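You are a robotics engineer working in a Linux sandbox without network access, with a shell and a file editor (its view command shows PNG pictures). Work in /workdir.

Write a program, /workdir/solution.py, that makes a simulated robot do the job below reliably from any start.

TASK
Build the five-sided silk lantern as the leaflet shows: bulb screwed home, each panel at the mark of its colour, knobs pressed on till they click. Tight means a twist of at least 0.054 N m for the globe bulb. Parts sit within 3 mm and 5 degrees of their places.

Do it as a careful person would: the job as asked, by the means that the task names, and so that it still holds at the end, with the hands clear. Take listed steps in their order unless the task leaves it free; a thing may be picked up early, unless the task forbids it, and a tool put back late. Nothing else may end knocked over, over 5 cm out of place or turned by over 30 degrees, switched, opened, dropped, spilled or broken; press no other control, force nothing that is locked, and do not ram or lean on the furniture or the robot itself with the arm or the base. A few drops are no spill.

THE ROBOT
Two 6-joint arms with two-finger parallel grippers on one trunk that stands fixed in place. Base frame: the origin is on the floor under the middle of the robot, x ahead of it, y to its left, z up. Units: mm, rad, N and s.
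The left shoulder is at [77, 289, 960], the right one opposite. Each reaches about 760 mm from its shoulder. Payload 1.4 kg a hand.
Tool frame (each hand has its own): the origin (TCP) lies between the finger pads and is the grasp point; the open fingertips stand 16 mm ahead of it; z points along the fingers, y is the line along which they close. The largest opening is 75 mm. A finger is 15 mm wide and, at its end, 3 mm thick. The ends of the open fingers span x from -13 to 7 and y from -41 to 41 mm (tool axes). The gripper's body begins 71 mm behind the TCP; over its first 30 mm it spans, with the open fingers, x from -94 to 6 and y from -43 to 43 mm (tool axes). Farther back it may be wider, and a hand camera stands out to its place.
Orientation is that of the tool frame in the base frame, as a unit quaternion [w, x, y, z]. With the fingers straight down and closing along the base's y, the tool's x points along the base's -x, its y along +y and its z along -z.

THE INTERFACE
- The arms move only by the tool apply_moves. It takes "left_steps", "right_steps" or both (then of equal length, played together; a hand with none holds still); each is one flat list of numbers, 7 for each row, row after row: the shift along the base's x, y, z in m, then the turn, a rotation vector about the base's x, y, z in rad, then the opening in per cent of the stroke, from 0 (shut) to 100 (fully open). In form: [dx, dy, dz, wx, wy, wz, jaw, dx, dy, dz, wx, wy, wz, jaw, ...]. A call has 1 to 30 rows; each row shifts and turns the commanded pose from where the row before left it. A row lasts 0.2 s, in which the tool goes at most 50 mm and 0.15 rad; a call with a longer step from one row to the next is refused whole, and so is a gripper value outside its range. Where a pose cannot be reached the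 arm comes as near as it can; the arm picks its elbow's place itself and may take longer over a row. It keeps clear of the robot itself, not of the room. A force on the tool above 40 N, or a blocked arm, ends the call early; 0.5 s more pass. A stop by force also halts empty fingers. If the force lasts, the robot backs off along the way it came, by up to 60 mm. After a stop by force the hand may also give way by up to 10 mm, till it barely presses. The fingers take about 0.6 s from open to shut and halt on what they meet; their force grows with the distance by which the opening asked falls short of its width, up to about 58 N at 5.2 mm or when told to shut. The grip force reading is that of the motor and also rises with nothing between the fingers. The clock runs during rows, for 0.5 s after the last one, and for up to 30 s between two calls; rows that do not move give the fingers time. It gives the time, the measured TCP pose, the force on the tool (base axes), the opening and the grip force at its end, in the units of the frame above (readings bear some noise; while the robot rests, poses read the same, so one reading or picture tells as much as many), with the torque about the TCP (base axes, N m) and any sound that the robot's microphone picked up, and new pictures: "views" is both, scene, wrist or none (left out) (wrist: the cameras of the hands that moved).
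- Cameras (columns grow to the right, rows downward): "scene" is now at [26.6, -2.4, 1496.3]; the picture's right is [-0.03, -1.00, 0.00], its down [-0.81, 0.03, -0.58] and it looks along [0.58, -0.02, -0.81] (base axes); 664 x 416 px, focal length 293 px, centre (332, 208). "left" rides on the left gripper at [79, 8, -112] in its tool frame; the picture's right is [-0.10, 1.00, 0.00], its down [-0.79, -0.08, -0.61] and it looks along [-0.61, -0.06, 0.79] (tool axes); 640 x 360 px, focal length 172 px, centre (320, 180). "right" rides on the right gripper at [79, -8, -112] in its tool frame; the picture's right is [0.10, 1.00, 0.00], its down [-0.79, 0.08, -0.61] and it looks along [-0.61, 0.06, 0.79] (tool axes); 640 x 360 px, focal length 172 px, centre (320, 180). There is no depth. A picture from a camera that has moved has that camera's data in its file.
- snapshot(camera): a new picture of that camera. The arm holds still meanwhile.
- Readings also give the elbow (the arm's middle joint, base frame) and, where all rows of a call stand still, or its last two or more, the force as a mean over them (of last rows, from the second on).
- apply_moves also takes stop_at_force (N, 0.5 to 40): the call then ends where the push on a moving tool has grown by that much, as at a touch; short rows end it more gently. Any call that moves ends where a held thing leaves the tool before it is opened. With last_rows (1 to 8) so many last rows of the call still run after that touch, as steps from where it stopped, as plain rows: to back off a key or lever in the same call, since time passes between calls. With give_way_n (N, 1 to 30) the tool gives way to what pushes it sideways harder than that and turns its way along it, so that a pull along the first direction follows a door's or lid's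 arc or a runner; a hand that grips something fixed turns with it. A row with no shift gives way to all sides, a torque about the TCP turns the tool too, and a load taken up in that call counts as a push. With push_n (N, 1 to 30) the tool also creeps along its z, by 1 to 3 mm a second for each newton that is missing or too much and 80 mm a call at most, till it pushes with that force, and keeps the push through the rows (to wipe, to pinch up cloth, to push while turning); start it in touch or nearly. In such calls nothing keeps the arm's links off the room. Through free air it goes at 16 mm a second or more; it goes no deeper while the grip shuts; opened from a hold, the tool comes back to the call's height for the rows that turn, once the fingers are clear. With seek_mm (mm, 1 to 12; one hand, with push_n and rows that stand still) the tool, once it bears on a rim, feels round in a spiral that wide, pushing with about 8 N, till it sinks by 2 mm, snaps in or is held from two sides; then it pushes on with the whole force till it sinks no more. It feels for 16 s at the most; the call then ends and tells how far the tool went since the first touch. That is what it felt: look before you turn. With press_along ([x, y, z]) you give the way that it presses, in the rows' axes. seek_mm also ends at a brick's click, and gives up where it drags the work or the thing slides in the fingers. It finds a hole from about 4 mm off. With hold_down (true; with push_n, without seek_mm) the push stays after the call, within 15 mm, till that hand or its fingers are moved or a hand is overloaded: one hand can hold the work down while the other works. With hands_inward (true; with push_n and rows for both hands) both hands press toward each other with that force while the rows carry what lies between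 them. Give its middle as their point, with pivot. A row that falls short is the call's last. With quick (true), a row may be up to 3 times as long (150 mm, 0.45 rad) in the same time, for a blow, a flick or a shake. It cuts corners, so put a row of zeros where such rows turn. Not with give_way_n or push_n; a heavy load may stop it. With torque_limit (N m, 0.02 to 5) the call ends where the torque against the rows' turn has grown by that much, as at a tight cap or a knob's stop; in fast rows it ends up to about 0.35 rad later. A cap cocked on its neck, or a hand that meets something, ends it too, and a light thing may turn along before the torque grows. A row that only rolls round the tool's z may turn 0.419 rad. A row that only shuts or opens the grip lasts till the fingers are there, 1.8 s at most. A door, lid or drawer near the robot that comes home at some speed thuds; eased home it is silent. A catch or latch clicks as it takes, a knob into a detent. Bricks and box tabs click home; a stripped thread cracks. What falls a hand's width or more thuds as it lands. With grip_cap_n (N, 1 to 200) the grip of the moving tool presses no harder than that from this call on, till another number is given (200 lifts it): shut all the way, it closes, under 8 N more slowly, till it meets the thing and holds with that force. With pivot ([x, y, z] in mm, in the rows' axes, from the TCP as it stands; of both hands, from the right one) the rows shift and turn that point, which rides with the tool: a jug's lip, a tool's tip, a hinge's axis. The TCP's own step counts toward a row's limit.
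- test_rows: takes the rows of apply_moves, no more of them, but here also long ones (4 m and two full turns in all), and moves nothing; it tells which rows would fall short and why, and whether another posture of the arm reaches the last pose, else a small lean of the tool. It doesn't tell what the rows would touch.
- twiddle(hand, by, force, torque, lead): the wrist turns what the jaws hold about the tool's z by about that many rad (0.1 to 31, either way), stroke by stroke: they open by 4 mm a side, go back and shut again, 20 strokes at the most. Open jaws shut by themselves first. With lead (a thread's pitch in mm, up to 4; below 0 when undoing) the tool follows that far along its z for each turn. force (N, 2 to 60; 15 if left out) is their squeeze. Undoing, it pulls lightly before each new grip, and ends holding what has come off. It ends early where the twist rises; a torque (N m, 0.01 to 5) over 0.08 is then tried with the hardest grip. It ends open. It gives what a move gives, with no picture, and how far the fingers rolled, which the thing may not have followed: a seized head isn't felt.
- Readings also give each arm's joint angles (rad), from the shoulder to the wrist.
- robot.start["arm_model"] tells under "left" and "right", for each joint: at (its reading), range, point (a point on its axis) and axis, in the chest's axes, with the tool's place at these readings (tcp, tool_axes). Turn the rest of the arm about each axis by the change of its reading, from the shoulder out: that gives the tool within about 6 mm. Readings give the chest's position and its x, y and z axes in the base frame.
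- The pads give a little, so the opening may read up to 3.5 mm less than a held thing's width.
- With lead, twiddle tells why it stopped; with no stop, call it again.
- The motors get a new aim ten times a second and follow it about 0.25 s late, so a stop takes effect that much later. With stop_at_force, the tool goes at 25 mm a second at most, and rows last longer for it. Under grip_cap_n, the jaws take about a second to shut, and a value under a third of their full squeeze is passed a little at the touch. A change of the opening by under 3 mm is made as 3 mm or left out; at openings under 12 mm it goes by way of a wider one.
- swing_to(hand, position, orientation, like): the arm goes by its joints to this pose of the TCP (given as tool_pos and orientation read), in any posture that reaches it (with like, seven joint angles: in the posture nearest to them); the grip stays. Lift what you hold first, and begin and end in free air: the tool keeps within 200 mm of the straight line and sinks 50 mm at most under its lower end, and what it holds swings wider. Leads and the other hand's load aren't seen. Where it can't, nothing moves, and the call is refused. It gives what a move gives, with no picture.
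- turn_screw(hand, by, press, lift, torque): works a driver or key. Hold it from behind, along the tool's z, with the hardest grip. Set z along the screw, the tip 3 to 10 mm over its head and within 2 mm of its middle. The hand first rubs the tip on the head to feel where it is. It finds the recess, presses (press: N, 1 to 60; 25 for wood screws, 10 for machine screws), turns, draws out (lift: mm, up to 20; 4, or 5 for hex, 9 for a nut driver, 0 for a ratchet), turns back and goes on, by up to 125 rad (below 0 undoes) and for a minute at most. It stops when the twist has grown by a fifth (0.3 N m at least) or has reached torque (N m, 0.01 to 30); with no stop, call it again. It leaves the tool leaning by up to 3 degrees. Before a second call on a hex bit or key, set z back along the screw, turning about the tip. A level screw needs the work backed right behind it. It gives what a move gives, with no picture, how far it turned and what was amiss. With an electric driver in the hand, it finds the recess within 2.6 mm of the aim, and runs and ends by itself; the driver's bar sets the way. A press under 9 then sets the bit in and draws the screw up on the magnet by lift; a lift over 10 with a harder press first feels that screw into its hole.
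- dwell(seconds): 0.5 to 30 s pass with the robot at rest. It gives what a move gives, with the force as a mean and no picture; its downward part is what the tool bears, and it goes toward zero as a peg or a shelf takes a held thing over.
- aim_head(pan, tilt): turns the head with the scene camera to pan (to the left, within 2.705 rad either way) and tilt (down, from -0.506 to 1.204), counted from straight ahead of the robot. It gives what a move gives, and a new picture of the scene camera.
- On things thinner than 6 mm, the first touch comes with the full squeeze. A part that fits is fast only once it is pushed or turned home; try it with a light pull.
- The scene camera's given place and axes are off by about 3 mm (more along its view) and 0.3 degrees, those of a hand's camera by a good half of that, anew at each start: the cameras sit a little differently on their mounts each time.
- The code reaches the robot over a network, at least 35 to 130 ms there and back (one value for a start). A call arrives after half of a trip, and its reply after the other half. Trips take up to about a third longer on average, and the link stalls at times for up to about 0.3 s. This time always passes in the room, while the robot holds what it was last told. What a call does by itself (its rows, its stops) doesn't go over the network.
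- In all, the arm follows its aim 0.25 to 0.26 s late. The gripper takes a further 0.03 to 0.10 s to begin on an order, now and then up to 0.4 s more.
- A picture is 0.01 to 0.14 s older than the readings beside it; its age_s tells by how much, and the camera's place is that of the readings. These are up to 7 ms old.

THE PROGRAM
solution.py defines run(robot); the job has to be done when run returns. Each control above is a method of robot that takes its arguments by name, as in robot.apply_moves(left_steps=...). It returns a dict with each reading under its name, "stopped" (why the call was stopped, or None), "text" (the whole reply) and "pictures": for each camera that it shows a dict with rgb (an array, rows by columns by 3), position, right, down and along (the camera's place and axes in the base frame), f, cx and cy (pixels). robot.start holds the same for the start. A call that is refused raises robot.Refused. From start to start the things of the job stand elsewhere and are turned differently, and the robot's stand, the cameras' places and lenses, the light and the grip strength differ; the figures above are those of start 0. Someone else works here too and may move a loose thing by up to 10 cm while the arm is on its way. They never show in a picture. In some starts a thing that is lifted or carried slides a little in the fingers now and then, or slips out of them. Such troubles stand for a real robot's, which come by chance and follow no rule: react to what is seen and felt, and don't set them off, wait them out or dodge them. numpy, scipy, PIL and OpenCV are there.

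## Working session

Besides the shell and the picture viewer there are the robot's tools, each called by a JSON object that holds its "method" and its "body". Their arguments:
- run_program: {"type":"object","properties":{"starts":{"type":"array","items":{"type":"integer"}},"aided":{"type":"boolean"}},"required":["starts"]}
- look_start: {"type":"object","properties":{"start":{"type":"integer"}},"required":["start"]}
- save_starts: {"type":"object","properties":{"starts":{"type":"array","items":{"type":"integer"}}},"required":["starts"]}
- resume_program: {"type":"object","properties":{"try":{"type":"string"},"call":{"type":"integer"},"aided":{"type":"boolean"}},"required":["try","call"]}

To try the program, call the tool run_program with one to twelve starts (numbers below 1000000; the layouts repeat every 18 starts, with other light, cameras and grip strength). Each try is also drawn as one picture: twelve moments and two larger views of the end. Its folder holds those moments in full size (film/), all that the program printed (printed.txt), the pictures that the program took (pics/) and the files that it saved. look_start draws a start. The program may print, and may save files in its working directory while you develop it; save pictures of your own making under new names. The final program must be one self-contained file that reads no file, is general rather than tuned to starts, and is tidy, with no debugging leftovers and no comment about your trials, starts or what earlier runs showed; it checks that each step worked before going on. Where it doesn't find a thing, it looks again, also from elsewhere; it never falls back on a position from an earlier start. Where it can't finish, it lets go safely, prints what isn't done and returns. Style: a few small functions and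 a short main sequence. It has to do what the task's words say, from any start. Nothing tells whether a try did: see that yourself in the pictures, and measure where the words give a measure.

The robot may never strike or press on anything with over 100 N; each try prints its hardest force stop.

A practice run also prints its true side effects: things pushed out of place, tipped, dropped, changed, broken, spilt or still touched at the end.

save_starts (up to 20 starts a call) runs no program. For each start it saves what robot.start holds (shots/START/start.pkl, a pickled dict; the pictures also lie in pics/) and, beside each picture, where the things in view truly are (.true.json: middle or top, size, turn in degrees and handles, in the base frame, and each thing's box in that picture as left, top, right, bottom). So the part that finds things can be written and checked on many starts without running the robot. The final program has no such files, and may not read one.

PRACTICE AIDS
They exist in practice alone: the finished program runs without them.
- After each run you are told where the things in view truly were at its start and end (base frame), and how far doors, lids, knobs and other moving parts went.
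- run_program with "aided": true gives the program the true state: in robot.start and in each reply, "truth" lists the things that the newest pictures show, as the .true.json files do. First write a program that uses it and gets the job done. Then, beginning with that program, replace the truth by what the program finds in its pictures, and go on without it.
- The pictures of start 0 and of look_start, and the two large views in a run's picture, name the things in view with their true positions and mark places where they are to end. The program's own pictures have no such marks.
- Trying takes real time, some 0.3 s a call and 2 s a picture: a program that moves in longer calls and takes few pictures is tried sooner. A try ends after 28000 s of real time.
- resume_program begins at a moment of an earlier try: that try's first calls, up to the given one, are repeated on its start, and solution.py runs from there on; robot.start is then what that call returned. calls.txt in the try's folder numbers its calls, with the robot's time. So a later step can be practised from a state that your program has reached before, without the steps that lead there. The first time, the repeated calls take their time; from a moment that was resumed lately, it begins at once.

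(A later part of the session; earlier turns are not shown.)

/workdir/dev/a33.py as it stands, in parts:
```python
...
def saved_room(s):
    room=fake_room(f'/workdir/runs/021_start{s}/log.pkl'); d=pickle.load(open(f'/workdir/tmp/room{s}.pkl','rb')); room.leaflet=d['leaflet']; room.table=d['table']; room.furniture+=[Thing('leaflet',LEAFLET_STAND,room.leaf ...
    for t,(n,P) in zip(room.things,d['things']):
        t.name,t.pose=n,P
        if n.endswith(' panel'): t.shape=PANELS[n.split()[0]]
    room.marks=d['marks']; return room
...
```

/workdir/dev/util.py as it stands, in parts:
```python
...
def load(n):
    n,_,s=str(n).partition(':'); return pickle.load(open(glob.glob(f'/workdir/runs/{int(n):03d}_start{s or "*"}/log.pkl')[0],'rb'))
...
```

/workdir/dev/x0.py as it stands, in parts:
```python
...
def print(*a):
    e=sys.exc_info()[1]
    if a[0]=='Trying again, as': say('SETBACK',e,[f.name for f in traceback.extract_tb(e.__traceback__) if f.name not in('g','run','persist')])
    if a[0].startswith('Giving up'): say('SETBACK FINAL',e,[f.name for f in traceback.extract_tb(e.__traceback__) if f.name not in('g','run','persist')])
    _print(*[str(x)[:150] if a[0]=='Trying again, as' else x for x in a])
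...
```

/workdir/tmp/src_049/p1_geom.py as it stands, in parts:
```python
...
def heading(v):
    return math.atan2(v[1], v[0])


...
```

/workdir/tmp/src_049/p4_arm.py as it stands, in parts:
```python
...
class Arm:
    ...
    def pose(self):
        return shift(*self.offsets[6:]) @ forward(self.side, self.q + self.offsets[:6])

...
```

```bash
cd /workdir; grep -n "base.*BAD\|ring.*BAD" runs/048_start4/say.txt runs/052_start50/say.txt runs/045_start13/say.txt runs/045_start17/say.txt | head -40; sed -n 60,110p runs/052_start38/say.txt; grep -n -B12 -A6 "ring 30/0.10" runs/052_start50/say.txt
```

```text
runs/048_start4/say.txt:70:117     l see base 73/0.32 [-6.5 -2.1 9.0 -0.6 -0.3 -0.7] BAD
runs/048_start4/say.txt:73:118     r see base 55/0.17 [24.2 10.3 19.2 1.7 -2.6 -0.4] BAD
runs/052_start50/say.txt:347:501     l see ring 30/0.10 [12.1 -7.1 6.4 -0.6 -1.6 -0.2] BAD
runs/045_start13/say.txt:347:488     r see base 46/0.30 [-0.1 0.2 0.4 0.0 -0.0 0.0] BAD
runs/045_start13/say.txt:358:500     r see base 50/0.33 [-0.2 -0.9 0.3 0.0 -0.0 -0.2] BAD
runs/045_start13/say.txt:369:513     r see base 40/0.26 [-1.5 0.0 -0.0 0.0 0.2 0.0] BAD
runs/045_start13/say.txt:380:526     r see base 47/0.31 [-1.2 0.2 -0.2 0.0 0.1 0.1] BAD
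runs/045_start13/say.txt:391:538     r see base 43/0.28 [0.2 0.1 0.6 0.1 -0.1 -0.1] BAD
runs/045_start13/say.txt:402:550     r see base 38/0.25 [0.3 0.3 0.7 0.0 -0.0 -0.0] BAD
runs/045_start13/say.txt:413:562     r see base 47/0.31 [0.5 -0.4 0.8 0.1 -0.1 -0.2] BAD
runs/045_start13/say.txt:424:575     r see base 52/0.35 [-0.0 0.3 0.7 0.1 -0.1 -0.1] BAD
runs/045_start17/say.txt:341:556     l see base 37/0.24 [-0.8 -2.4 0.8 -0.1 -0.1 -0.3] BAD
runs/045_start17/say.txt:352:566     l see base 33/0.22 [-0.3 -0.8 1.1 -0.0 -0.0 0.0] BAD
runs/045_start17/say.txt:363:576     l see base 33/0.22 [-1.2 -1.6 0.6 -0.1 -0.0 -0.1] BAD
runs/045_start17/say.txt:374:588     l see base 31/0.21 [-1.4 -2.1 1.1 -0.0 -0.0 -0.3] BAD
runs/045_start17/say.txt:385:598     l see base 38/0.26 [-1.1 -0.5 0.7 0.0 0.0 -0.0] BAD
runs/045_start17/say.txt:396:610     l see base 35/0.24 [-1.6 -1.3 0.8 0.0 0.0 -0.2] BAD
runs/045_start17/say.txt:407:622     l see base 44/0.29 [-2.2 -0.5 -0.7 0.1 0.1 -0.3] BAD
runs/045_start17/say.txt:418:632     l see base 38/0.26 [-1.6 -1.0 0.4 0.1 0.0 -0.2] BAD
87    dip [0.2 -0.4 8.1 -0.2 -0.5 0.0] F [-0.1 0.8 0.4] o 38.4
88    dip [1.1 1.0 1.9 0.3 -0.8 0.0] F [-0.0 1.8 -0.5] o 38.4
89    glide [0.4 0.1 -1.5 0.1 -0.6 0.0] F [0.6 0.2 0.6] o 38.4
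90    bear [4.8 4.8 -14.6 1.4 -1.3 -0.0] F [-0.0 -0.1 0.7] o 38.4
91    bear [5.0 5.4 -14.8 1.4 -1.3 0.0] F [-0.4 -1.4 -0.1] o 38.4
92     l see base 18/0.06 [-1.4 -0.2 -0.6 0.0 0.1 -0.1] BAD
92     l held bulb 31/0.85 [14.7 -0.8 -34.5 11.2 -7.4 -26.8] 
93     r see base 24/0.07 [0.4 -2.8 0.9 0.1 0.4 -1.4] BAD
93    aimed [5.1 5.5 -14.8 1.5 -1.3 -0.1] F [-0.4 -1.4 -0.1] o 38.4
96     l see base 17/0.05 [-0.7 -4.0 3.5 -0.5 -0.3 -0.3] BAD
96 SETBACK the base is not where it was ['set_bulb', 'build_in', 'sight']
97   [apply_moves]  heard: thud
99   spot base [405.6 -199.3 740.0] 0.47
101     r see base 324/0.77 [-1.4 -2.8 -5.8 -0.3 0.4 0.0] 
101   work place [344.0 -124.0 740.0] [-61.7 75.7 0.0 -0.0 -0.0 4.2] [0.5 0.7 1.0 0.5 0.5]
102 NOWAY [-38.8 -1.7 103.9 77.9 86.9 -37.5] [50.0 77.8 13.7 88.9 87.1 88.0] leeway -0.21 [41.8 26.7]
102 SETBACK no way for the left arm ['set_bulb', 'place_base', 'drag_base', 'close_in', 'go', 'travel', 'travel']
102   work place [344.0 -124.0 740.0] [-61.7 75.7 0.0 -0.0 -0.0 4.2] [0.6 1.0 1.1 0.8 0.7]
102 NOWAY [-38.8 -1.7 103.9 77.9 86.9 -37.5] [50.0 77.8 13.7 88.9 87.1 88.0] leeway -0.21 [41.8 26.7]
102 SETBACK no way for the left arm ['set_bulb', 'place_base', 'drag_base', 'close_in', 'go', 'travel', 'travel']
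102   work place [344.0 -124.0 740.0] [-61.7 75.7 0.0 0.0 0.0 -20.8] [0.9 0.9 0.9 1.4 0.8]
102 NOWAY [-38.8 -1.7 103.9 77.9 86.9 -37.5] [50.0 77.8 13.7 88.9 87.1 88.0] leeway -0.21 [41.8 26.7]
102 SETBACK no way for the left arm ['set_bulb', 'place_base', 'drag_base', 'close_in', 'go', 'travel', 'travel']
102   work place [344.0 -124.0 740.0] [-61.7 75.7 0.0 -0.0 -0.0 11.2] [1.0 1.3 1.2 1.2 1.0]
102 NOWAY [-38.8 -1.7 103.9 77.9 86.9 -37.5] [50.0 77.8 13.7 88.9 87.1 88.0] leeway -0.21 [41.8 26.7]
102 SETBACK no way for the left arm ['set_bulb', 'place_base', 'drag_base', 'close_in', 'go', 'travel', 'travel']
102   work place [344.0 -124.0 740.0] [-61.7 75.7 0.0 0.0 0.0 -13.8] [1.3 1.0 1.8 1.8 1.1]
102 NOWAY [-38.8 -1.7 103.9 77.9 86.9 -37.5] [50.0 77.8 13.7 88.9 87.1 88.0] leeway -0.21 [41.8 26.7]
102 SETBACK no way for the left arm ['set_bulb', 'place_base', 'drag_base', 'close_in', 'go', 'travel', 'travel']
102   work place [344.0 -124.0 740.0] [-61.7 75.7 0.0 -0.0 -0.0 4.2] [1.3 1.6 1.9 1.4 1.3]
102 NOWAY [-38.8 -1.7 103.9 77.9 86.9 -37.5] [50.0 77.8 13.7 88.9 87.1 88.0] leeway -0.21 [41.8 26.7]
102 SETBACK no way for the left arm ['set_bulb', 'place_base', 'drag_base', 'close_in', 'go', 'travel', 'travel']
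102   work place [344.0 -124.0 740.0] [-61.7 75.7 0.0 -0.0 -0.0 4.2] [1.6 1.7 1.9 1.7 1.7]
102 NOWAY [-38.8 -1.7 103.9 77.9 86.9 -37.5] [50.0 77.8 13.7 88.9 87.1 88.0] leeway -0.21 [41.8 26.7]
102 SETBACK no way for the left arm ['set_bulb', 'place_base', 'drag_base', 'close_in', 'go', 'travel', 'travel']
102   work place [344.0 -124.0 740.0] [-61.7 75.7 0.0 -0.0 -0.0 4.2] [1.8 2.0 2.2 1.9 1.3]
102 NOWAY [-38.8 -1.7 103.9 77.9 86.9 -37.5] [50.0 77.8 13.7 88.9 87.1 88.0] leeway -0.21 [41.8 26.7]
102 SETBACK no way for the left arm ['set_bulb', 'place_base', 'drag_base', 'close_in', 'go', 'travel', 'travel']
102   work place [344.0 -124.0 740.0] [-61.7 75.7 0.0 0.0 0.0 -13.8] [1.5 1.9 2.0 1.5 1.7]
102 NOWAY [-38.8 -1.7 103.9 77.9 86.9 -37.5] [50.0 77.8 13.7 88.9 87.1 88.0] leeway -0.21 [41.8 26.7]
102 SETBACK no way for the left arm ['set_bulb', 'place_base', 'drag_base', 'close_in', 'go', 'travel', 'travel']
102   work place [344.0 -124.0 740.0] [-61.7 75.7 0.0 -0.0 -0.0 4.2] [2.2 2.2 2.1 2.0 1.9]
102 NOWAY [-38.8 -1.7 103.9 77.9 86.9 -37.5] [50.0 77.8 13.7 88.9 87.1 88.0] leeway -0.21 [41.8 26.7]
102 SETBACK no way for the left arm ['set_bulb', 'place_base', 'drag_base', 'close_in', 'go', 'travel', 'travel']
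102   work place [344.0 -124.0 740.0] [-61.7 75.7 0.0 -0.0 -0.0 11.2] [1.8 2.9 1.8 2.4 2.3]
102 NOWAY [-38.8 -1.7 103.9 77.9 86.9 -37.5] [50.0 77.8 13.7 88.9 87.1 88.0] leeway -0.21 [41.8 26.7]
102 SETBACK FINAL no way for the left arm []
102 CHECKPOINT s4
102 STOOD DOWN
335-480     r see base 481/0.73 [0.9 1.8 -0.2 0.1 -0.1 0.1] 
336-480     r see purple panel 13/0.87 [-0.0 0.0 -0.0 -0.0 -0.1 0.1] 
337-480    truth blue [46.0 34.4 89.0] y-54 t0; red [-18.8 55.1 89.0] y18 t0; yellow [-57.9 -1.3 89.0] y90 t0; green [-18.5 -56.3 89.0] y-18 t0; purple [47.0 -34.5 89.0] y55 t0;
338-481 CHECKPOINT s15
339-481 TAKE ring left cost 0.3 lean 20 20 [445.4 201.2 740.1]
340-484     l see ring 327/0.92 [-5.6 4.4 1.1 1.2 0.2 0.4] 
341-486     l see ring 293/0.96 [-0.2 -0.3 0.3 0.1 -0.1 0.1] 
342-492   gripped 33.7 [-0.2 0.0 -1.3 0.0 0.0 -0.0] F [-0.7 0.4 0.1]
343-494     l held ring 273/0.91 [0.1 -0.3 -0.1 -0.1 -0.0 0.1] 
344-495   [apply_moves] stopped in row 5 (left hand): the held thing left the tool; the commanded pose is now the measured one stopped in row 5 (left hand): the held thing left the tool; the commanded pose is now the measured one
345-495 SETBACK the left arm was stopped: stopped in row 5 (left hand): the held thing left the tool; the commanded pose is now the measured one ['set_ring', 'build_in', 'bring', 'put', 'go', 'travel', 'travel', 'follow', 'follow', 'play']
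346-499 TAKE ring left cost 0.4 lean 20 20 [441.9 200.3 740.1]
347:501     l see ring 30/0.10 [12.1 -7.1 6.4 -0.6 -1.6 -0.2] BAD
348-501 SETBACK the ring is not where it was ['set_ring', 'build_in', 'bring', 'take', 'close_in', 'approach', 'sight']
349-505   spot ring [444.4 139.8 740.1] 0.77
350-505 TAKE ring left cost 0.5 lean 20 20 [444.4 139.8 740.1]
351-507     l see ring 280/0.95 [-2.4 -0.7 -0.1 -0.3 -0.0 0.6] 
352-509     l see ring 283/0.98 [-0.4 -1.2 -0.4 0.0 0.0 -0.1] 
353-512   gripped 33.8 [-0.6 -0.0 -0.1 0.0 -0.2 -0.0] F [-1.6 0.8 0.8]
```

```bash
cd /workdir; cat src/p2*.py | sed -n 150,310p
```

```text
    def turned(self, *profile):
        return self.body(np.vstack([polygon(10, r, z) for z, r in profile]))

    def body(self, corners):
        self.bodies.append(np.unique(ConvexHull(corners).equations.round(5), axis=0))
        self.corners.extend(corners)
        return self

    def solids(self, pose, grow=0.0):
        """The bodies, each as its bounding planes."""
        back = inv(pose)
        return [planes @ back - [0, 0, 0, grow] for planes in self.bodies]

    def distance(self, pose, points):
        """How far the points are from the bodies at the least."""
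        local = place(inv(pose), points)
        found = np.maximum(local - np.max(self.corners, 0), np.min(self.corners, 0) - local).max(-1)
        near = found < 70
        found[near] = np.maximum(found[near], np.min(
            [(local[near] @ planes[:, :3].T + planes[:, 3]).max(-1) for planes in self.bodies], 0))
        return found

    def filling(self):
        """Points about a finger's width apart that fill the bodies."""
        ticks = [np.linspace(a, b, int((b - a) / 14) + 2) for a, b in zip(np.min(self.corners, 0), np.max(self.corners, 0))]
        points = box_corners(*ticks)
        return np.r_[points[self.distance(np.eye(4), points) < 4], self.corners[::3]]

    def outline(self, pose, eye, others=()):
        """Points, tangents and materials of the edges that can be seen from the eye."""
        local = place(inv(pose), eye)
        edges, parts = np.reshape(self.edges, (-1, 11)), [np.zeros((0, 7))]
        edges = edges[(unit(local - edges[:, :3]) * edges[:, 8:]).sum(1) > 0.1 * (1 - edges[:, 7]), :8]
        z, r, slope, layer = np.reshape(self.cones, (-1, 4)).T
        cosine = (r + slope * (local[2] - z)) / math.hypot(*local[:2])
        for angle in heading(local) + np.arccos(cosine.clip(-1, 1)) * [[-1], [1]]:
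            normals = np.c_[np.cos(angle), np.sin(angle), -slope]
            points = np.c_[r[:, None] * normals[:, :2], z]
            parts.append(np.c_[points, unit(np.cross(local - points, normals)), layer][np.abs(cosine) < 1])
        for centre, radius, layer in self.balls:
            sine = min(radius / np.linalg.norm(local - centre), 1.0)
            normals = polygon(round(9 * radius ** 0.5), math.sqrt(1 - sine ** 2), sine) @ along(local - centre)[:3, :3].T
            points = centre + radius * normals
            parts.append(np.c_[points, unit(np.cross(local - points, normals)), np.full(len(points), layer)])
        found = np.r_[edges, np.insert(np.vstack(parts), 7, self.plain, 1)]
        points, tangents = place(pose, found[:, :3]), found[:, 3:6] @ pose[:3, :3].T
        behind = points + 200 * found[:, 7:] * unit(points - eye)
        seen = ~hidden(behind, eye, self.solids(pose, -0.2)) & ~hidden(points, eye, others)
        return points[seen], tangents[seen], found[seen, 6].astype(int)


class Group:
    """Shapes that are fast to each other, each given with its pose in the group's frame."""

    def __init__(self, *members):
        self.members = list(members)

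    def solids(self, pose, grow=0.0):
        return [solid for shape, at in self.members for solid in shape.solids(pose @ at, grow)]

    def distance(self, pose, points):
        return np.min([shape.distance(pose @ at, points) for shape, at in self.members], 0)

    def outline(self, pose, eye, others=()):
        solids = [shape.solids(pose @ at, -0.3) for shape, at in self.members]
        parts = [shape.outline(pose @ at, eye, sum(solids[:k] + solids[k + 1:], list(others)))
                 for k, (shape, at) in enumerate(self.members)]
        return tuple(map(np.concatenate, zip(*parts)))


def scores(picture, outline, origin, twists, gaps):
    """How well an outline parts its materials from the rest, when nudged by each twist; gaps are in pixels."""
    points, tangents, layers = (values[::len(outline[0]) // 100 + 1] for values in outline)
    points = points + twists[:, None, :3] + np.cross(twists[:, None, 3:], points - origin)
    pixels, normals = picture.outward(points, tangents)
    normals *= np.resize(gaps, len(layers))[:, None]
    parted = picture.likeness(layers, pixels - normals) - picture.likeness(layers, pixels + normals)
    return parted.sum(1) / max(len(layers), 8)


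def narrow(picture, others, shape, expected, covariance, random):
    """Draw poses from the covariance, and then ever closer round those that suit the picture best."""
    root, mean, scatter = np.linalg.cholesky(covariance), np.zeros(6), 1.3 * np.eye(6)
    outline = shape.outline(expected, picture.eye, others)
    size = picture.focal / np.linalg.norm(picture.eye - expected[:3, 3])
    for widest in np.clip(size * np.array([9, 7, 5, 3, 2]), 2.5, 16):
        draws = mean + random.normal(size=(800, 6)) @ scatter.T
        merit = scores(picture, outline, expected[:3, 3], draws @ root.T, np.geomspace(2, widest, 3))
        best = draws[np.argsort(0.003 * (draws ** 2).sum(1) - merit)[:20]]
        mean, scatter = best[:8].mean(0), np.linalg.cholesky(np.cov(best.T) + 0.1 * scatter @ scatter.T)
    return nudged(expected, root @ best[0])


def locate(picture, others, shape, expected, covariance, enough=0.85, tries=6):
    """The best of some fits that start from the expected pose and from different searches."""
    random, task = np.random.default_rng(0), (picture, others, shape, expected, covariance)
    fits = [Fit(*task, reaches=(8, 6, 4, 3, 2, 1.5))]
    while len(fits) <= tries and not any(fit.share > enough for fit in fits):
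        fits.append(Fit(*task, narrow(*task, random)))
    return max(fits, key=lambda fit: fit.count * fit.share)


def scan(picture, shape, cells, step, others=(), allowed=None):
    """The poses that suit the picture best, one for each cell: a pose that is shifted over a square of 100 mm."""
    ticks = np.arange(-50, 50, step)
    twists = np.c_[box_corners(ticks, ticks, [0]), np.zeros((len(ticks) ** 2, 3))]
    found = []
    for cell in cells:
        free = twists[allowed(cell, twists[:, :3])] if allowed else twists
        if len(free):
            merit = scores(picture, shape.outline(cell, picture.eye, others), cell[:3, 3], free, (1.5, 0.4 * step))
            found.append((merit.max(), nudged(cell, free[merit.argmax()])))
    return [pose for _, pose in sorted(found, key=lambda pair: -pair[0])]


def spread(sigmas, about=np.eye(4), thing=None):
    """Covariance of a thing's twist from standard deviations (mm and degrees) along and about a frame's axes."""
    root = np.kron(np.eye(2), about[:3, :3]) * np.r_[sigmas[:3], np.radians(sigmas[3:])]
    if thing is not None:
        root[:3] += np.cross(root[3:].T, thing[:3, 3] - about[:3, 3]).T
    return root @ root.T


class Fit:
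    """A shape's pose fitted to the edges in a picture, held near an expected pose; other solids may hide it in part.

    Glare and blur make all edges seem to lie a little in or out, which is a seventh unknown (in pixels)."""
    EDGE_NOISE, EDGE_BIAS = 0.5, 0.3

    def __init__(self, picture, others, shape, expected, covariance, start=None, reaches=(5, 4, 3, 2, 1.5)):
        self.pose = expected if start is None else start
        prior = np.linalg.inv(block_diag(covariance, self.EDGE_BIAS ** 2))
        for reach in reaches:
            rows, gaps, quality, light = self.measure(picture, others, shape, reach)
            step, off = np.zeros(7), np.r_[twist_to(self.pose, expected), 0]
            for _ in range(5):
                misfit = gaps - rows @ step
                weights = (quality > 0.08) / (1 + (misfit / (0.3 * reach)) ** 2) ** 2 / self.EDGE_NOISE ** 2
                information = rows.T * weights @ rows + prior
                step = np.linalg.solve(information, rows.T @ (weights * gaps) + prior @ off)
            self.pose = nudged(self.pose, step[:6])
        self.covariance = np.linalg.inv(information)[:6, :6]
        self.information = np.linalg.inv(self.covariance) - prior[:6, :6]
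        agree = (quality > 0.08) & (np.abs(misfit) < 0.6)
        self.count, self.share = agree.sum(), agree.sum() / max(np.maximum(light, agree).sum(), 14)
        self.good = self.share > (0.33 if self.count > 80 else 0.4)

    def measure(self, picture, others, shape, reach):
        points, tangents, layers = shape.outline(self.pose, picture.eye, others)
        pixels, normals = picture.outward(points, tangents)
        keep = picture.contains(pixels)
        if not keep.any():
            return np.zeros((0, 7)), *np.zeros((3, 0))
        points, pixels, normals = points[keep], pixels[keep], normals[keep]
        depth = (points - picture.eye) @ picture.pose[:3, 2]
        pull = np.c_[normals * picture.focal, -((pixels - picture.centre) * normals).sum(1)] / depth[:, None]
        pull = pull @ picture.pose[:3, :3].T
        rows = np.c_[pull, np.cross(points - self.pose[:3, 3], pull), np.ones(len(pull))]
        return (rows, *picture.find_edges(pixels, normals, layers[keep], reach))
```

```bash
cd /workdir; sed -n 60,85p runs/048_start4/say.txt; echo; for r in runs/04[89]_start* runs/05[02]_start*; do grep "see base\|see ring" $r/say.txt | awk -v r=$r '{split($5,a,"/"); if (a[2]<0.55) print r,$1,$2,$4,$5}'; done | head -60
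```

```text
99   slid off by [7.0 0.3 0.0 0.0 -0.0 1.1] [1.1 1.5 0.4 0.4 0.5]
102   spot bulb [503.8 388.4 745.4] 0.57
102     l see bulb 47/0.81 [-2.6 -6.5 -3.6 0.1 0.5 -0.3] 
102   size_up [-0.2 -3.5 -0.0 0.1 0.0 -0.1]
102 TAKE bulb left cost 1.5 lean 30 80 [505.9 391.2 745.4]
104     l see bulb 45/0.87 [1.4 -2.5 -1.3 -0.1 0.2 -0.7] 
106     l see bulb 39/0.77 [0.0 0.1 -0.2 0.0 0.0 0.0] 
112   gripped 40.0 [-1.1 0.0 3.3 0.0 -0.6 -0.0] F [-1.7 -0.5 1.1]
114     l held bulb 30/0.64 [-0.7 0.3 0.3 -0.2 -1.0 -0.7] 
116   witness at [31.4 -205.4 117.8] lean 10
117     l see base 73/0.32 [-6.5 -2.1 9.0 -0.6 -0.3 -0.7] BAD
117     l held bulb 19/0.40 [0.0 -2.3 -2.5 1.0 3.0 -2.9] BAD
117     l held bulb 18/0.38 [0.4 -0.4 -0.2 0.1 0.3 -0.4] BAD
118     r see base 55/0.17 [24.2 10.3 19.2 1.7 -2.6 -0.4] BAD
118 SETBACK the base is not where it was ['set_bulb', 'build_in', 'bring', 'put']
121   spot base [485.7 -0.9 739.9] 0.53
123     r see base 319/0.86 [4.0 -5.9 -0.6 -0.4 0.1 -1.2] 
123 HOLDING bulb left cost 1.2 lean 1 79 [188.9 449.9 976.5]
123   gripped 40.0 [-0.0 0.0 0.0 0.0 -0.0 -0.0] F [0.8 -0.1 -0.6]
124     l held bulb 34/0.71 [-0.1 0.0 0.1 -0.0 -0.2 0.0] 
127   witness at [20.7 -200.6 123.3] lean 40
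128     l see base 179/0.76 [3.2 2.1 3.6 -0.7 -0.5 1.3] 
128     l held bulb 18/0.39 [-0.8 1.4 0.4 -0.5 -1.2 1.1] BAD
129     r see base 274/0.90 [0.1 1.3 -1.1 0.1 -0.3 0.2] 
129     r held bulb 50/0.83 [-63.0 38.7 -26.7 26.5 -13.4 8.9] 
133    glide [-0.7 0.9 11.4 0.3 0.5 0.0] F [-1.5 0.9 0.9] o 40.0

runs/048_start17 402 l base 277/0.52
runs/048_start17 495 r base 163/0.49
runs/048_start17 515 r base 154/0.39
runs/048_start17 525 r base 146/0.38
runs/048_start17 528 r base 153/0.40
runs/048_start17 540 r base 160/0.41
runs/048_start26 109 r base 93/0.41
runs/048_start26 121 r base 82/0.37
runs/048_start26 130 r base 80/0.48
runs/048_start26 135 r base 116/0.53
runs/048_start26 147 r base 114/0.53
runs/048_start26 172 r base 69/0.48
runs/048_start26 185 r base 109/0.54
runs/048_start26 210 r base 78/0.52
runs/048_start26 225 r base 117/0.54
runs/048_start26 611 r base 499/0.54
runs/048_start26 653 r base 296/0.49
runs/048_start26 772 r base 345/0.50
runs/048_start26 774 r base 317/0.48
runs/048_start26 783 r base 335/0.50
runs/048_start29 315 r base 358/0.54
runs/048_start29 324 r base 341/0.54
runs/048_start29 332 r base 312/0.51
runs/048_start29 342 r base 422/0.52
runs/048_start29 460 r base 389/0.54
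runs/048_start29 487 r base 264/0.45
runs/048_start29 490 r base 279/0.47
runs/048_start29 502 r base 336/0.54
runs/048_start4 117 l base 73/0.32
runs/048_start4 118 r base 55/0.17
runs/050_start29 562 r base 263/0.49
runs/050_start29 566 r base 227/0.39
runs/050_start29 574 r base 217/0.41
runs/050_start29 592 r base 321/0.52
runs/052_start36 473 l base 408/0.54
runs/052_start38 78 r base 22/0.06
runs/052_start38 82 l base 11/0.04
runs/052_start38 83 r base 37/0.11
runs/052_start38 92 l base 18/0.06
runs/052_start38 93 r base 24/0.07
runs/052_start38 96 l base 17/0.05
runs/052_start44 526 r base 316/0.50
runs/052_start47 554 r base 30/0.52
runs/052_start48 602 l base 138/0.52
runs/052_start48 607 l base 98/0.51
runs/052_start50 501 l ring 30/0.10
```

```bash
cd /workdir; awk '$1>=560' runs/052_start48/say.txt | cut -c1-210 | grep -v "^[0-9]* *\(dip\|glide\|settle\|bear\|aimed\)" | head -150
```

```text
560     r see panel rack 317/0.81 [-5.7 0.7 -4.2 -0.2 0.9 -0.2] 
560     r see purple panel 33/0.49 [2.7 -1.1 0.1 -3.0 -0.7 2.0] 
563     r see panel rack 329/0.84 [-2.7 1.9 0.2 0.0 0.0 -0.2] 
563     r see purple panel 32/0.46 [0.7 -1.3 0.0 0.2 0.1 0.7] 
567   gripped 3.1 [-0.4 0.0 -2.7 0.0 0.0 0.0] F [0.2 0.2 0.6]
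570     r see base 263/0.64 [5.9 7.1 6.3 0.9 -1.1 -1.0] 
573     r see base 236/0.63 [-0.0 -0.4 0.8 -0.0 -0.0 0.2] 
586     r see base 332/0.67 [-0.3 1.7 0.4 0.3 -0.0 0.2] 
586     r see purple panel 8/0.57 [0.0 -0.0 -0.0 0.1 0.0 -0.1] 
586    truth blue [46.8 34.9 89.0] y-54 t0; red [-19.4 55.3 89.0] y19 t0; yellow [-58.8 0.4 89.0] y-89 t0; green [-18.1 -55.2 89.0] y-18 t0; purple [47.3 -34.5 89.0] y-126 t0;
587 CHECKPOINT s15
587 TAKE ring left cost 0.1 lean 0 0 [391.0 311.1 740.0]
590     l see ring 256/0.85 [0.7 2.3 -0.0 0.1 0.6 -0.2] 
592     l see ring 244/0.85 [0.0 -1.0 -0.3 -0.0 0.0 -0.2] 
598   gripped 34.1 [-2.1 0.0 -1.9 0.0 -0.4 0.0] F [-0.0 0.8 3.9]
600     l held ring 243/0.85 [-0.1 -0.5 0.6 0.3 -0.5 0.4] 
602     l see base 138/0.52 [-0.8 -1.9 3.3 0.2 0.2 -0.2] 
602     l held ring 229/0.80 [-0.0 -0.0 -0.0 0.1 0.0 -0.1] 
607     l see base 98/0.51 [0.1 -0.1 0.2 0.0 0.0 -0.0] 
607     l held ring 226/0.80 [0.1 -0.1 -0.1 -0.0 -0.1 -0.0] 
622     l see base 306/0.58 [-1.8 -1.8 -2.4 -0.1 0.3 -0.1] 
622     l see ring 211/0.77 [-0.1 -0.4 -1.0 -0.9 0.4 0.1] 
622    truth ring [2.3 8.7 150.0] y-18 t0;
623 CHECKPOINT s16
623 TAKE knob left cost 0.5 lean 0 0 [246.6 453.2 739.9]
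625     l see knob 36/0.86 [3.7 6.3 0.3 0.2 -0.3 0.1] 
628     l see knob 39/0.95 [0.0 0.7 -0.4 0.0 0.0 0.0] 
632   table felt dz -1.4 F [0.8 0.2 -1.0]
633     l see knob 41/1.00 [-0.4 -0.3 -0.9 -0.1 0.1 0.0] 
639   gripped 18.0 [0.3 0.0 -0.2 0.0 0.1 0.0] F [0.1 0.2 2.1]
641     l held knob 34/0.86 [-0.4 0.0 0.0 -0.0 -0.0 0.0] 
643     l see ring 296/0.69 [0.4 1.0 -1.0 0.1 -0.1 0.3] 
643     l held knob 22/0.65 [0.2 -0.0 0.0 0.0 0.0 0.0] 
646     l see ring 250/0.65 [0.1 0.9 -0.7 0.1 0.1 0.1] 
646     l held knob 20/0.58 [0.7 0.2 0.0 -0.0 0.0 0.0] 
656   [apply_moves]  heard: snap
659    truth
659 CHECKPOINT s17
659 TAKE knob left cost 1.0 lean 10 10 [219.8 334.6 740.0]
661     l see knob 29/0.75 [0.6 3.5 -0.5 0.1 -0.1 0.0] 
664     l see knob 34/0.83 [0.1 -0.5 -0.1 -0.0 0.1 -0.0] 
671   table felt dz -0.8 F [0.4 0.3 -0.1]
672     l see knob 22/0.52 [-0.4 0.4 0.6 -0.0 -0.0 0.0] 
675   gripped 17.5 [0.8 0.0 -1.4 0.0 0.4 0.0] F [0.6 0.5 -0.0]
677     l held knob 32/0.84 [1.1 0.0 0.0 0.0 -0.0 0.0] 
680     l see ring 236/0.67 [-0.8 -0.4 -1.2 -1.0 -0.0 -0.2] 
680     l held knob 22/0.62 [-0.2 -0.0 -0.0 -0.0 -0.0 -0.0] 
682     l see ring 192/0.66 [-0.3 -0.1 0.2 0.2 0.2 0.0] 
682     l held knob 23/0.66 [0.4 0.6 0.0 -0.0 0.0 -0.0] 
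691   [apply_moves]  heard: snap
694    truth
694 CHECKPOINT s18
694 TAKE knob left cost 0.5 lean 0 1 [450.0 159.9 740.2]
696     l see knob 35/0.83 [-2.1 -2.6 -0.4 0.0 0.1 -0.1] 
699     l see knob 34/0.83 [0.6 2.1 0.6 -0.0 0.0 0.0] 
703   table felt dz -0.8 F [1.6 -0.9 -0.7]
704     l see knob 33/0.82 [-0.3 0.1 -0.3 -0.0 -0.0 0.0] 
706   gripped 17.5 [0.2 0.0 -0.0 0.0 -0.0 0.0] F [2.0 -1.0 -0.1]
708     l held knob 28/0.76 [-0.0 -0.1 -0.0 0.0 0.0 -0.0] 
710     l see ring 214/0.62 [0.3 -1.3 -0.9 -0.1 0.2 -0.0] 
710     l held knob 27/0.75 [0.0 -0.1 0.0 0.0 0.0 -0.0] 
714     l see ring 190/0.60 [0.1 0.7 -1.3 -0.0 0.0 -0.0] 
714     l held knob 28/0.74 [0.8 0.0 0.0 -0.0 0.0 0.0] 
722   [apply_moves]  heard: snap
725    truth knob [22.3 -68.7 165.0] y31 t0;
725 CHECKPOINT s19
725 TAKE knob left cost 0.6 lean 0 1 [240.7 234.6 740.0]
727     l see knob 35/0.86 [2.2 3.1 -0.1 0.0 -0.2 0.0] 
730     l see knob 35/0.91 [-0.3 -0.1 -0.7 0.0 -0.0 -0.0] 
734   table felt dz -0.5 F [0.4 0.3 0.2]
735     l see knob 15/0.55 [-1.0 0.1 -0.4 0.0 0.1 -0.0] 
738   gripped 18.0 [0.3 0.0 -1.4 0.0 0.1 0.0] F [-0.2 0.2 0.2]
740     l held knob 31/0.90 [-0.2 -0.1 -0.0 0.0 -0.0 -0.0] 
741   [apply_moves] stopped in row 10 (left hand): the held thing left the tool; the commanded pose is now the measured one heard: thud stopped in row 10 (left hand): the held thing left the tool; the commanded
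741 SETBACK the left arm was stopped: stopped in row 10 (left hand): the held thing left the tool; the commanded pose is now the measured one ['set_knob', 'build_in', 'bring', 'put', 'go', 'travel', 'travel', '
747     l see knob 0/0.00 [0.0 0.0 0.0 0.0 0.0 0.0] BAD
747 SETBACK the knob is not where it was ['set_knob', 'build_in', 'bring', 'size_up', 'sight']
749   spot knob [274.3 153.5 740.0] 0.38
749 TAKE knob left cost 1.5 lean 10 10 [193.5 225.2 740.0]
751     l see knob 24/0.60 [-0.9 2.6 -1.5 0.1 0.0 -0.0] 
754     l see knob 9/0.37 [0.4 -0.2 0.4 0.0 0.0 -0.0] BAD
754 SETBACK the knob is not where it was ['set_knob', 'build_in', 'bring', 'take', 'close_in', 'approach', 'sight']
758   spot knob [275.6 152.3 740.0] 0.40
759   spot knob [274.3 153.5 740.0] 0.41
761     l see knob 23/0.77 [2.6 -2.1 1.8 -0.2 -0.3 0.4] 
761   size_up [-9.4 -1.6 8.5 -3.9 80.9 4.6]
761 TAKE knob left cost 3.5 lean 41 40 [264.9 151.9 748.6]
763     l see knob 33/0.82 [-2.0 1.1 -1.0 0.2 0.1 -0.8] 
766     l see knob 29/0.73 [-0.1 -0.7 0.1 0.1 -0.0 -1.1] 
773   table felt dz -10.4 F [1.6 -0.6 -2.1]
774     l see knob 25/0.64 [2.1 0.6 -0.2 0.0 0.1 0.2] 
776   gripped 17.5 [-0.8 0.0 0.8 0.0 0.0 0.0] F [-1.3 0.2 0.7]
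778     l held knob 31/0.88 [-0.1 0.3 0.0 -0.0 -0.0 -0.0] 
779   [apply_moves] stopped in row 11 (left hand): the held thing left the tool; the commanded pose is now the measured one stopped in row 11 (left hand): the held thing left the tool; the commanded pose is now
779 SETBACK the left arm was stopped: stopped in row 11 (left hand): the held thing left the tool; the commanded pose is now the measured one ['set_knob', 'build_in', 'bring', 'leave', 'put', 'go', 'travel', 't
785     l see knob 10/0.30 [33.0 -12.4 15.7 -1.8 -3.7 0.7] BAD
785 SETBACK the knob is not where it was ['set_knob', 'build_in', 'bring', 'size_up', 'sight']
787   spot knob [334.7 141.7 740.0] 0.59
789     l see knob 34/0.87 [-1.1 -0.5 -8.3 0.6 1.1 -0.2] 
789   size_up [-2.8 -10.3 8.6 -41.7 73.1 48.9]
789 TAKE knob left cost 2.3 lean 43 40 [331.9 131.4 748.7]
791     l see knob 28/0.68 [-1.6 0.7 0.2 0.2 0.3 -0.2] 
794     l see knob 24/0.69 [0.6 -0.7 -0.0 -0.0 -0.1 -0.3] 
802   table felt dz -1.8 F [0.7 -0.3 -1.0]
803     l see knob 21/0.71 [0.3 -0.3 -1.4 -0.2 0.4 0.4] 
809   gripped 17.8 [1.0 0.0 3.1 0.0 -0.3 0.0] F [-1.2 1.2 2.4]
811     l held knob 12/0.50 [1.5 0.4 0.0 -0.0 0.0 0.0] 
813     l held knob 19/0.78 [-0.1 -0.9 0.0 0.0 -0.0 -0.0] 
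822     r see knob 34/0.94 [-5.1 7.5 0.8 0.1 0.2 0.5] 
822   size_up [-1.2 3.5 -4.8 -0.6 0.2 -75.0]
822 TAKE knob left cost 1.4 lean 20 20 [429.4 124.4 740.0]
825     l see knob 34/0.87 [3.4 -5.9 2.3 -0.4 -0.5 -0.4] 
828     l see knob 37/0.93 [-0.1 -2.7 -0.8 0.1 0.1 -0.1] 
836   table felt dz -2.6 F [0.7 -0.1 0.5]
837     l see knob 36/0.92 [0.4 -0.7 -1.5 -0.1 0.2 0.1] 
840   gripped 18.0 [1.1 0.0 -0.6 0.0 0.1 0.0] F [-1.2 0.8 0.4]
842     l held knob 29/0.74 [0.1 0.0 0.0 -0.0 0.0 0.0] 
844     l see ring 168/0.69 [1.8 2.7 -1.9 -1.6 -1.7 0.0] 
844     l held knob 28/0.74 [0.1 -0.1 0.0 0.0 0.0 -0.0] 
848     l see ring 161/0.67 [-1.5 -0.7 0.9 0.1 0.1 -0.1] 
848     l held knob 23/0.59 [0.3 -0.0 0.0 -0.0 0.0 0.0] 
858   [apply_moves]  heard: snap
861    truth knob [22.3 -68.7 165.0] y31 t0; knob [-57.6 -42.1 165.0] y41 t0;
861 CHECKPOINT s20
863   spot knob [192.5 224.5 740.0] 0.38
865   spot knob [442.2 -49.7 740.1] 0.43
868     l see knob 2/0.14 [-0.5 -2.0 -0.2 -0.1 -0.0 0.2] BAD
868 SETBACK the knob is not where it was ['set_knob', 'build_in', 'bring', 'size_up', 'sight']
869   [apply_moves]  left hand out of reach, approached as far as the arm can: row 15 (row 15: the arm would meet the other arm; short by 7.0 mm and 0.017 rad)
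869 SETBACK the left arm was stopped: out of reach ['find_again', 'head_picture', 'park', 'travel', 'travel', 'follow', 'follow', 'play']
873   spot knob [193.0 224.5 740.0] 0.30
875   spot knob [195.7 229.2 740.0] 0.22
877   spot knob [308.4 -322.2 740.2] 0.11
879   spot knob [197.9 225.7 740.0] 0.26
882   spot knob [191.7 207.8 740.0] 0.37
884   spot knob [535.2 -168.4 740.2] 0.37
886   spot knob [467.2 -340.0 740.2] 0.32
887 NOWAY [-41.3 1.9 99.3 79.9 87.0 -34.1] [36.0 89.4 13.3 79.4 87.3 143.1] leeway -0.44 [48.7 -14.3]
887 SETBACK no way for the left arm ['set_knob', 'build_in', 'bring', 'size_up', 'peer', 'go', 'travel', 'travel']
887 NOWAY [-41.3 1.9 99.3 79.9 87.0 -34.1] [36.0 89.4 13.3 79.4 87.3 143.1] leeway -0.44 [48.7 -14.3]
887 SETBACK no way for the left arm ['set_knob', 'build_in', 'bring', 'size_up', 'peer', 'go', 'travel', 'travel']
887 NOWAY [-41.3 1.9 99.3 79.9 87.0 -34.1] [36.0 89.4 13.3 79.4 87.3 143.1] leeway -0.44 [48.7 -14.3]
887 SETBACK no way for the left arm ['set_knob', 'build_in', 'bring', 'size_up', 'peer', 'go', 'travel', 'travel']
887 NOWAY [-41.3 1.9 99.3 79.9 87.0 -34.1] [36.0 89.4 13.3 79.4 87.3 143.1] leeway -0.44 [48.7 -14.3]
887 SETBACK no way for the left arm ['set_knob', 'build_in', 'bring', 'size_up', 'peer', 'go', 'travel', 'travel']
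887 NOWAY [-41.3 1.9 99.3 79.9 87.0 -34.1] [36.0 89.4 13.3 79.4 87.3 143.1] leeway -0.44 [48.7 -14.3]
887 SETBACK no way for the left arm ['set_knob', 'build_in', 'bring', 'size_up', 'peer', 'go', 'travel', 'travel']
887 NOWAY [-41.3 1.9 99.3 79.9 87.0 -34.1] [36.0 89.4 13.3 79.4 87.3 143.1] leeway -0.44 [48.7 -14.3]
887 SETBACK no way for the left arm ['set_knob', 'build_in', 'bring', 'size_up', 'peer', 'go', 'travel', 'travel']
887 NOWAY [-41.3 1.9 99.3 79.9 87.0 -34.1] [36.0 89.4 13.3 79.4 87.3 143.1] leeway -0.44 [48.7 -14.3]
```

```bash
cd /workdir/dev; cat ov.py | head -40; python ov.py 052:48 2 1 - 751 754 863 875 879 882
```

```text
from util import *
# ov.py run[:start] cols scale box|- call[n|e]...   n: no overlay, e: expected too
Lg=load(sys.argv[1]); box=None if sys.argv[4]=='-' else [int(x) for x in sys.argv[4].split(',')]; sc=int(sys.argv[3]); ims=[]
for c in sys.argv[5:]:
    r=[r for r in Lg if r.get('n',0)<=int(c.rstrip('ne')) and r['pictures']][-1]; rgb=cv2.imdecode(list(r['pictures'].values())[0]['rgb'],1)
    im=cv2.resize((255*(rgb[:,:,::-1]/255.)**.75).astype(np.uint8),None,fx=sc,fy=sc,interpolation=cv2.INTER_CUBIC)
    for k,(n,px,ex) in enumerate(r.get('fits',[]) if 'n' not in c else []):
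        for P,col in ([(ex,(255,255,255))] if 'e' in c else [])+[(px,[(0,255,0),(0,0,255),(255,255,0),(255,0,255)][k%4])]:
            for u in P:
                if np.all(np.abs(u)<5000): cv2.circle(im,tuple(((u+.5)*sc*8-4).astype(int)),6,col,-1,cv2.LINE_AA,3)
    if box: im=im[box[1]*sc:box[3]*sc,box[0]*sc:box[2]*sc].copy()
    cv2.putText(im,str(r['n']),(5,15),0,.5,(0,255,255)); ims.append(im)
sheet(ims,int(sys.argv[2]))
```

View /workdir/tmp/a.png

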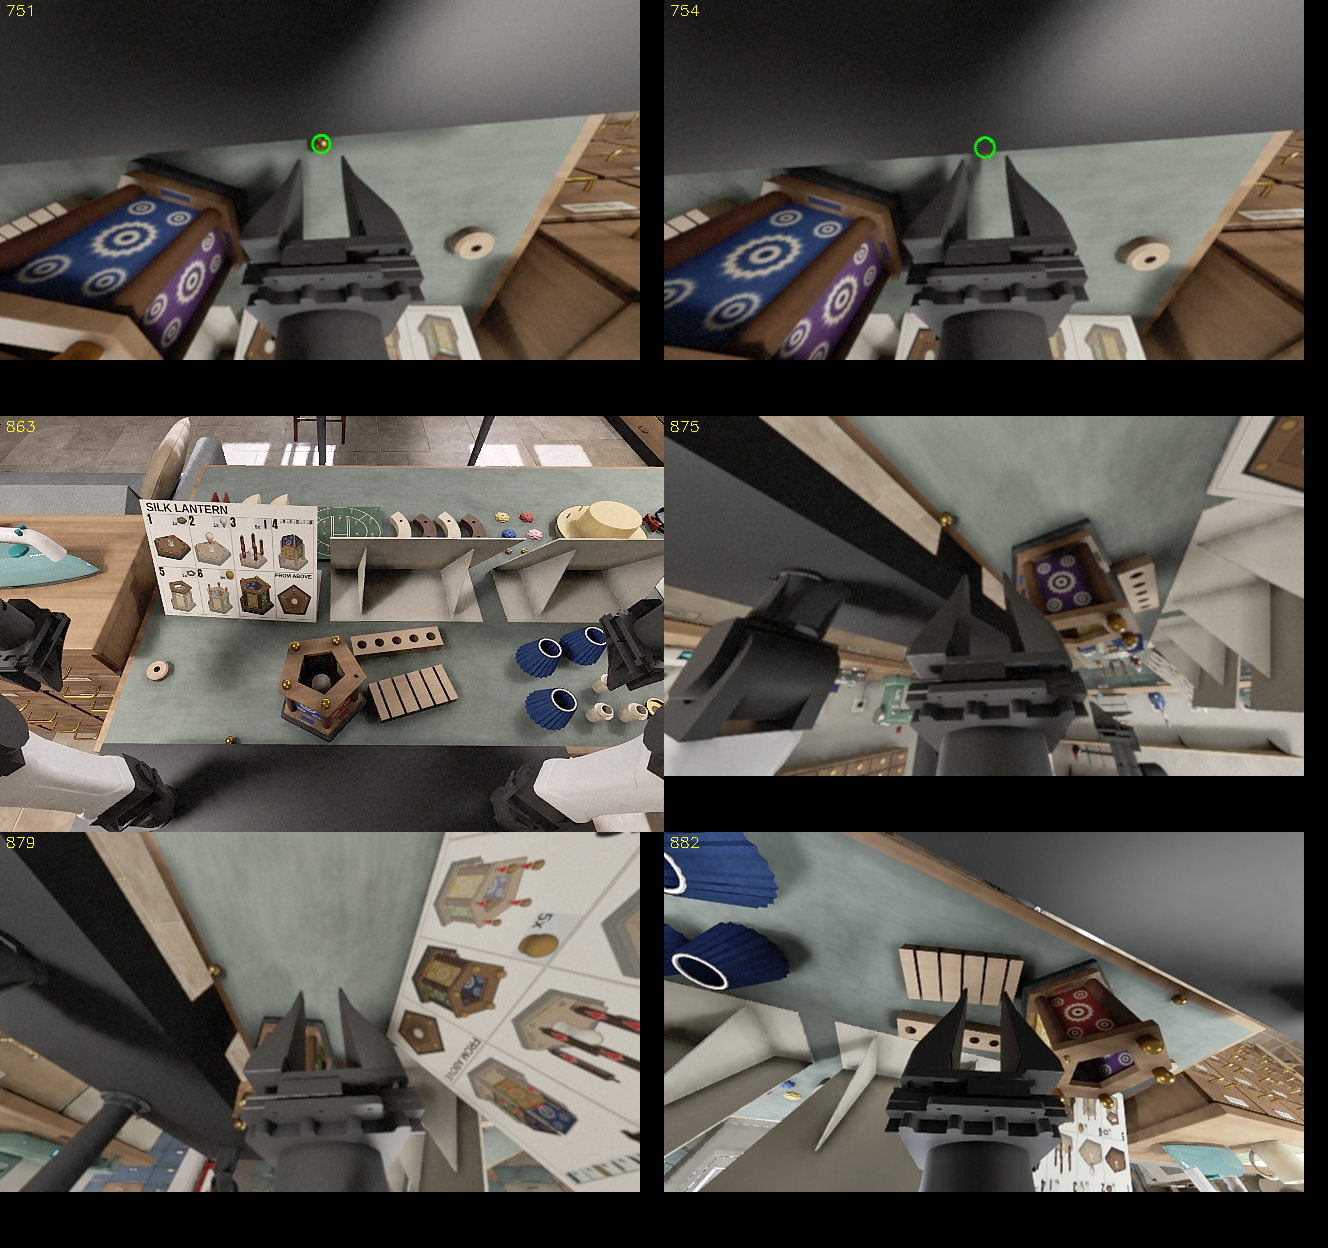

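```bash
cd /workdir; grep "spot knob\|TAKE knob" runs/052_start48/say.txt | head -12; echo; grep "spot knob\|TAKE knob" runs/049_start30/say.txt; echo; cd dev; cat > t.py <<'E'
from util import *
import glob
for s in range(18):
    Lg=load('021:%d'%s)
    import pickle
    try:
        from a33 import saved_room
    except Exception as e: print(e); break
    r=saved_room(s)
    print(s,[tuple(np.round(k.pose[:2,3]).astype(int).tolist()) for k in r.knobs], 'table',np.round(r.table[:2,3]), round(math.degrees(heading(r.table[:3,0])),1))
E
python t.py 2>&1 | tail -20
```

```text
5   spot knob [240.7 234.6 740.0] 0.79
5   spot knob [246.6 453.2 739.9] 0.79
5   spot knob [219.8 334.6 740.0] 0.76
5   spot knob [201.7 130.1 740.1] 0.64
5   spot knob [193.5 225.2 740.0] 0.58
14 TAKE knob left cost 0.3 lean 10 10 [201.7 130.1 740.1]
623 TAKE knob left cost 0.5 lean 0 0 [246.6 453.2 739.9]
659 TAKE knob left cost 1.0 lean 10 10 [219.8 334.6 740.0]
694 TAKE knob left cost 0.5 lean 0 1 [450.0 159.9 740.2]
725 TAKE knob left cost 0.6 lean 0 1 [240.7 234.6 740.0]
749   spot knob [274.3 153.5 740.0] 0.38
749 TAKE knob left cost 1.5 lean 10 10 [193.5 225.2 740.0]

5   spot knob [246.4 457.7 739.9] 0.74
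5   spot knob [220.6 338.8 739.9] 0.68
5   spot knob [241.6 239.4 740.0] 0.58
5   spot knob [203.5 135.3 740.0] 0.56
5   spot knob [195.0 230.0 740.0] 0.42
15 TAKE knob left cost 8.1 lean 10 79 [246.4 457.7 739.9]
57 TAKE knob right cost 8.4 lean 10 79 [203.5 135.3 740.0]

0 [(357, 332), (464, 225), (458, 172), (380, 137), (362, 31)] table [338. 413.] 0.3
1 [(283, 276), (185, -128), (233, 56), (239, 147), (227, 203)] table [187. 357.] -0.2
2 [(323, -28), (338, 27), (281, 41), (327, 240), (314, 146)] table [245. 316.] -0.2
3 [(193, 256), (255, 10), (205, 63), (265, 196), (259, 110)] table [183. 362.] 0.1
4 [(398, 378), (323, 64), (449, 416), (300, 185), (335, 126)] table [289. 513.] 0.1
5 [(272, 34), (343, 52), (312, 216), (345, 112), (277, 98)] table [241. 364.] -0.2
6 [(237, 283), (293, 180), (265, 60), (208, 137), (223, 35)] table [190. 362.] 0.2
7 [(306, 258), (350, 256), (350, 165), (390, 172), (329, 111)] table [284. 415.] -0.2
8 [(255, -87), (253, -24), (246, 216), (246, 74), (242, 154)] table [193. 364.] -0.2
9 [(384, 134), (320, 386), (376, 384), (377, 227), (322, 115)] table [288. 466.] 0.4
10 [(332, 138), (322, 255), (260, 185), (310, 80), (278, 327)] table [238. 466.] -0.1
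11 [(329, -58), (371, 7), (351, 141), (336, 305), (351, 74)] table [291. 358.] 0.2
12 [(218, 345), (244, 464), (239, 245), (201, 141), (190, 235)] table [188. 521.] -0.2
13 [(209, 304), (226, 91), (274, 64), (256, 17), (242, 136)] table [189. 361.] -0.1
14 [(361, 336), (292, 237), (299, 66), (329, 123), (249, 64)] table [248. 417.] 0.2
15 [(297, 210), (302, 263), (270, 370), (226, 223), (200, 80)] table [194. 465.] 0.3
16 [(395, 289), (395, 187), (325, 243), (374, 129), (332, 140)] table [292. 458.] 0.2
17 [(441, 473), (415, 165), (390, 277), (432, 248), (358, 194)] table [339. 513.] -0.1
```

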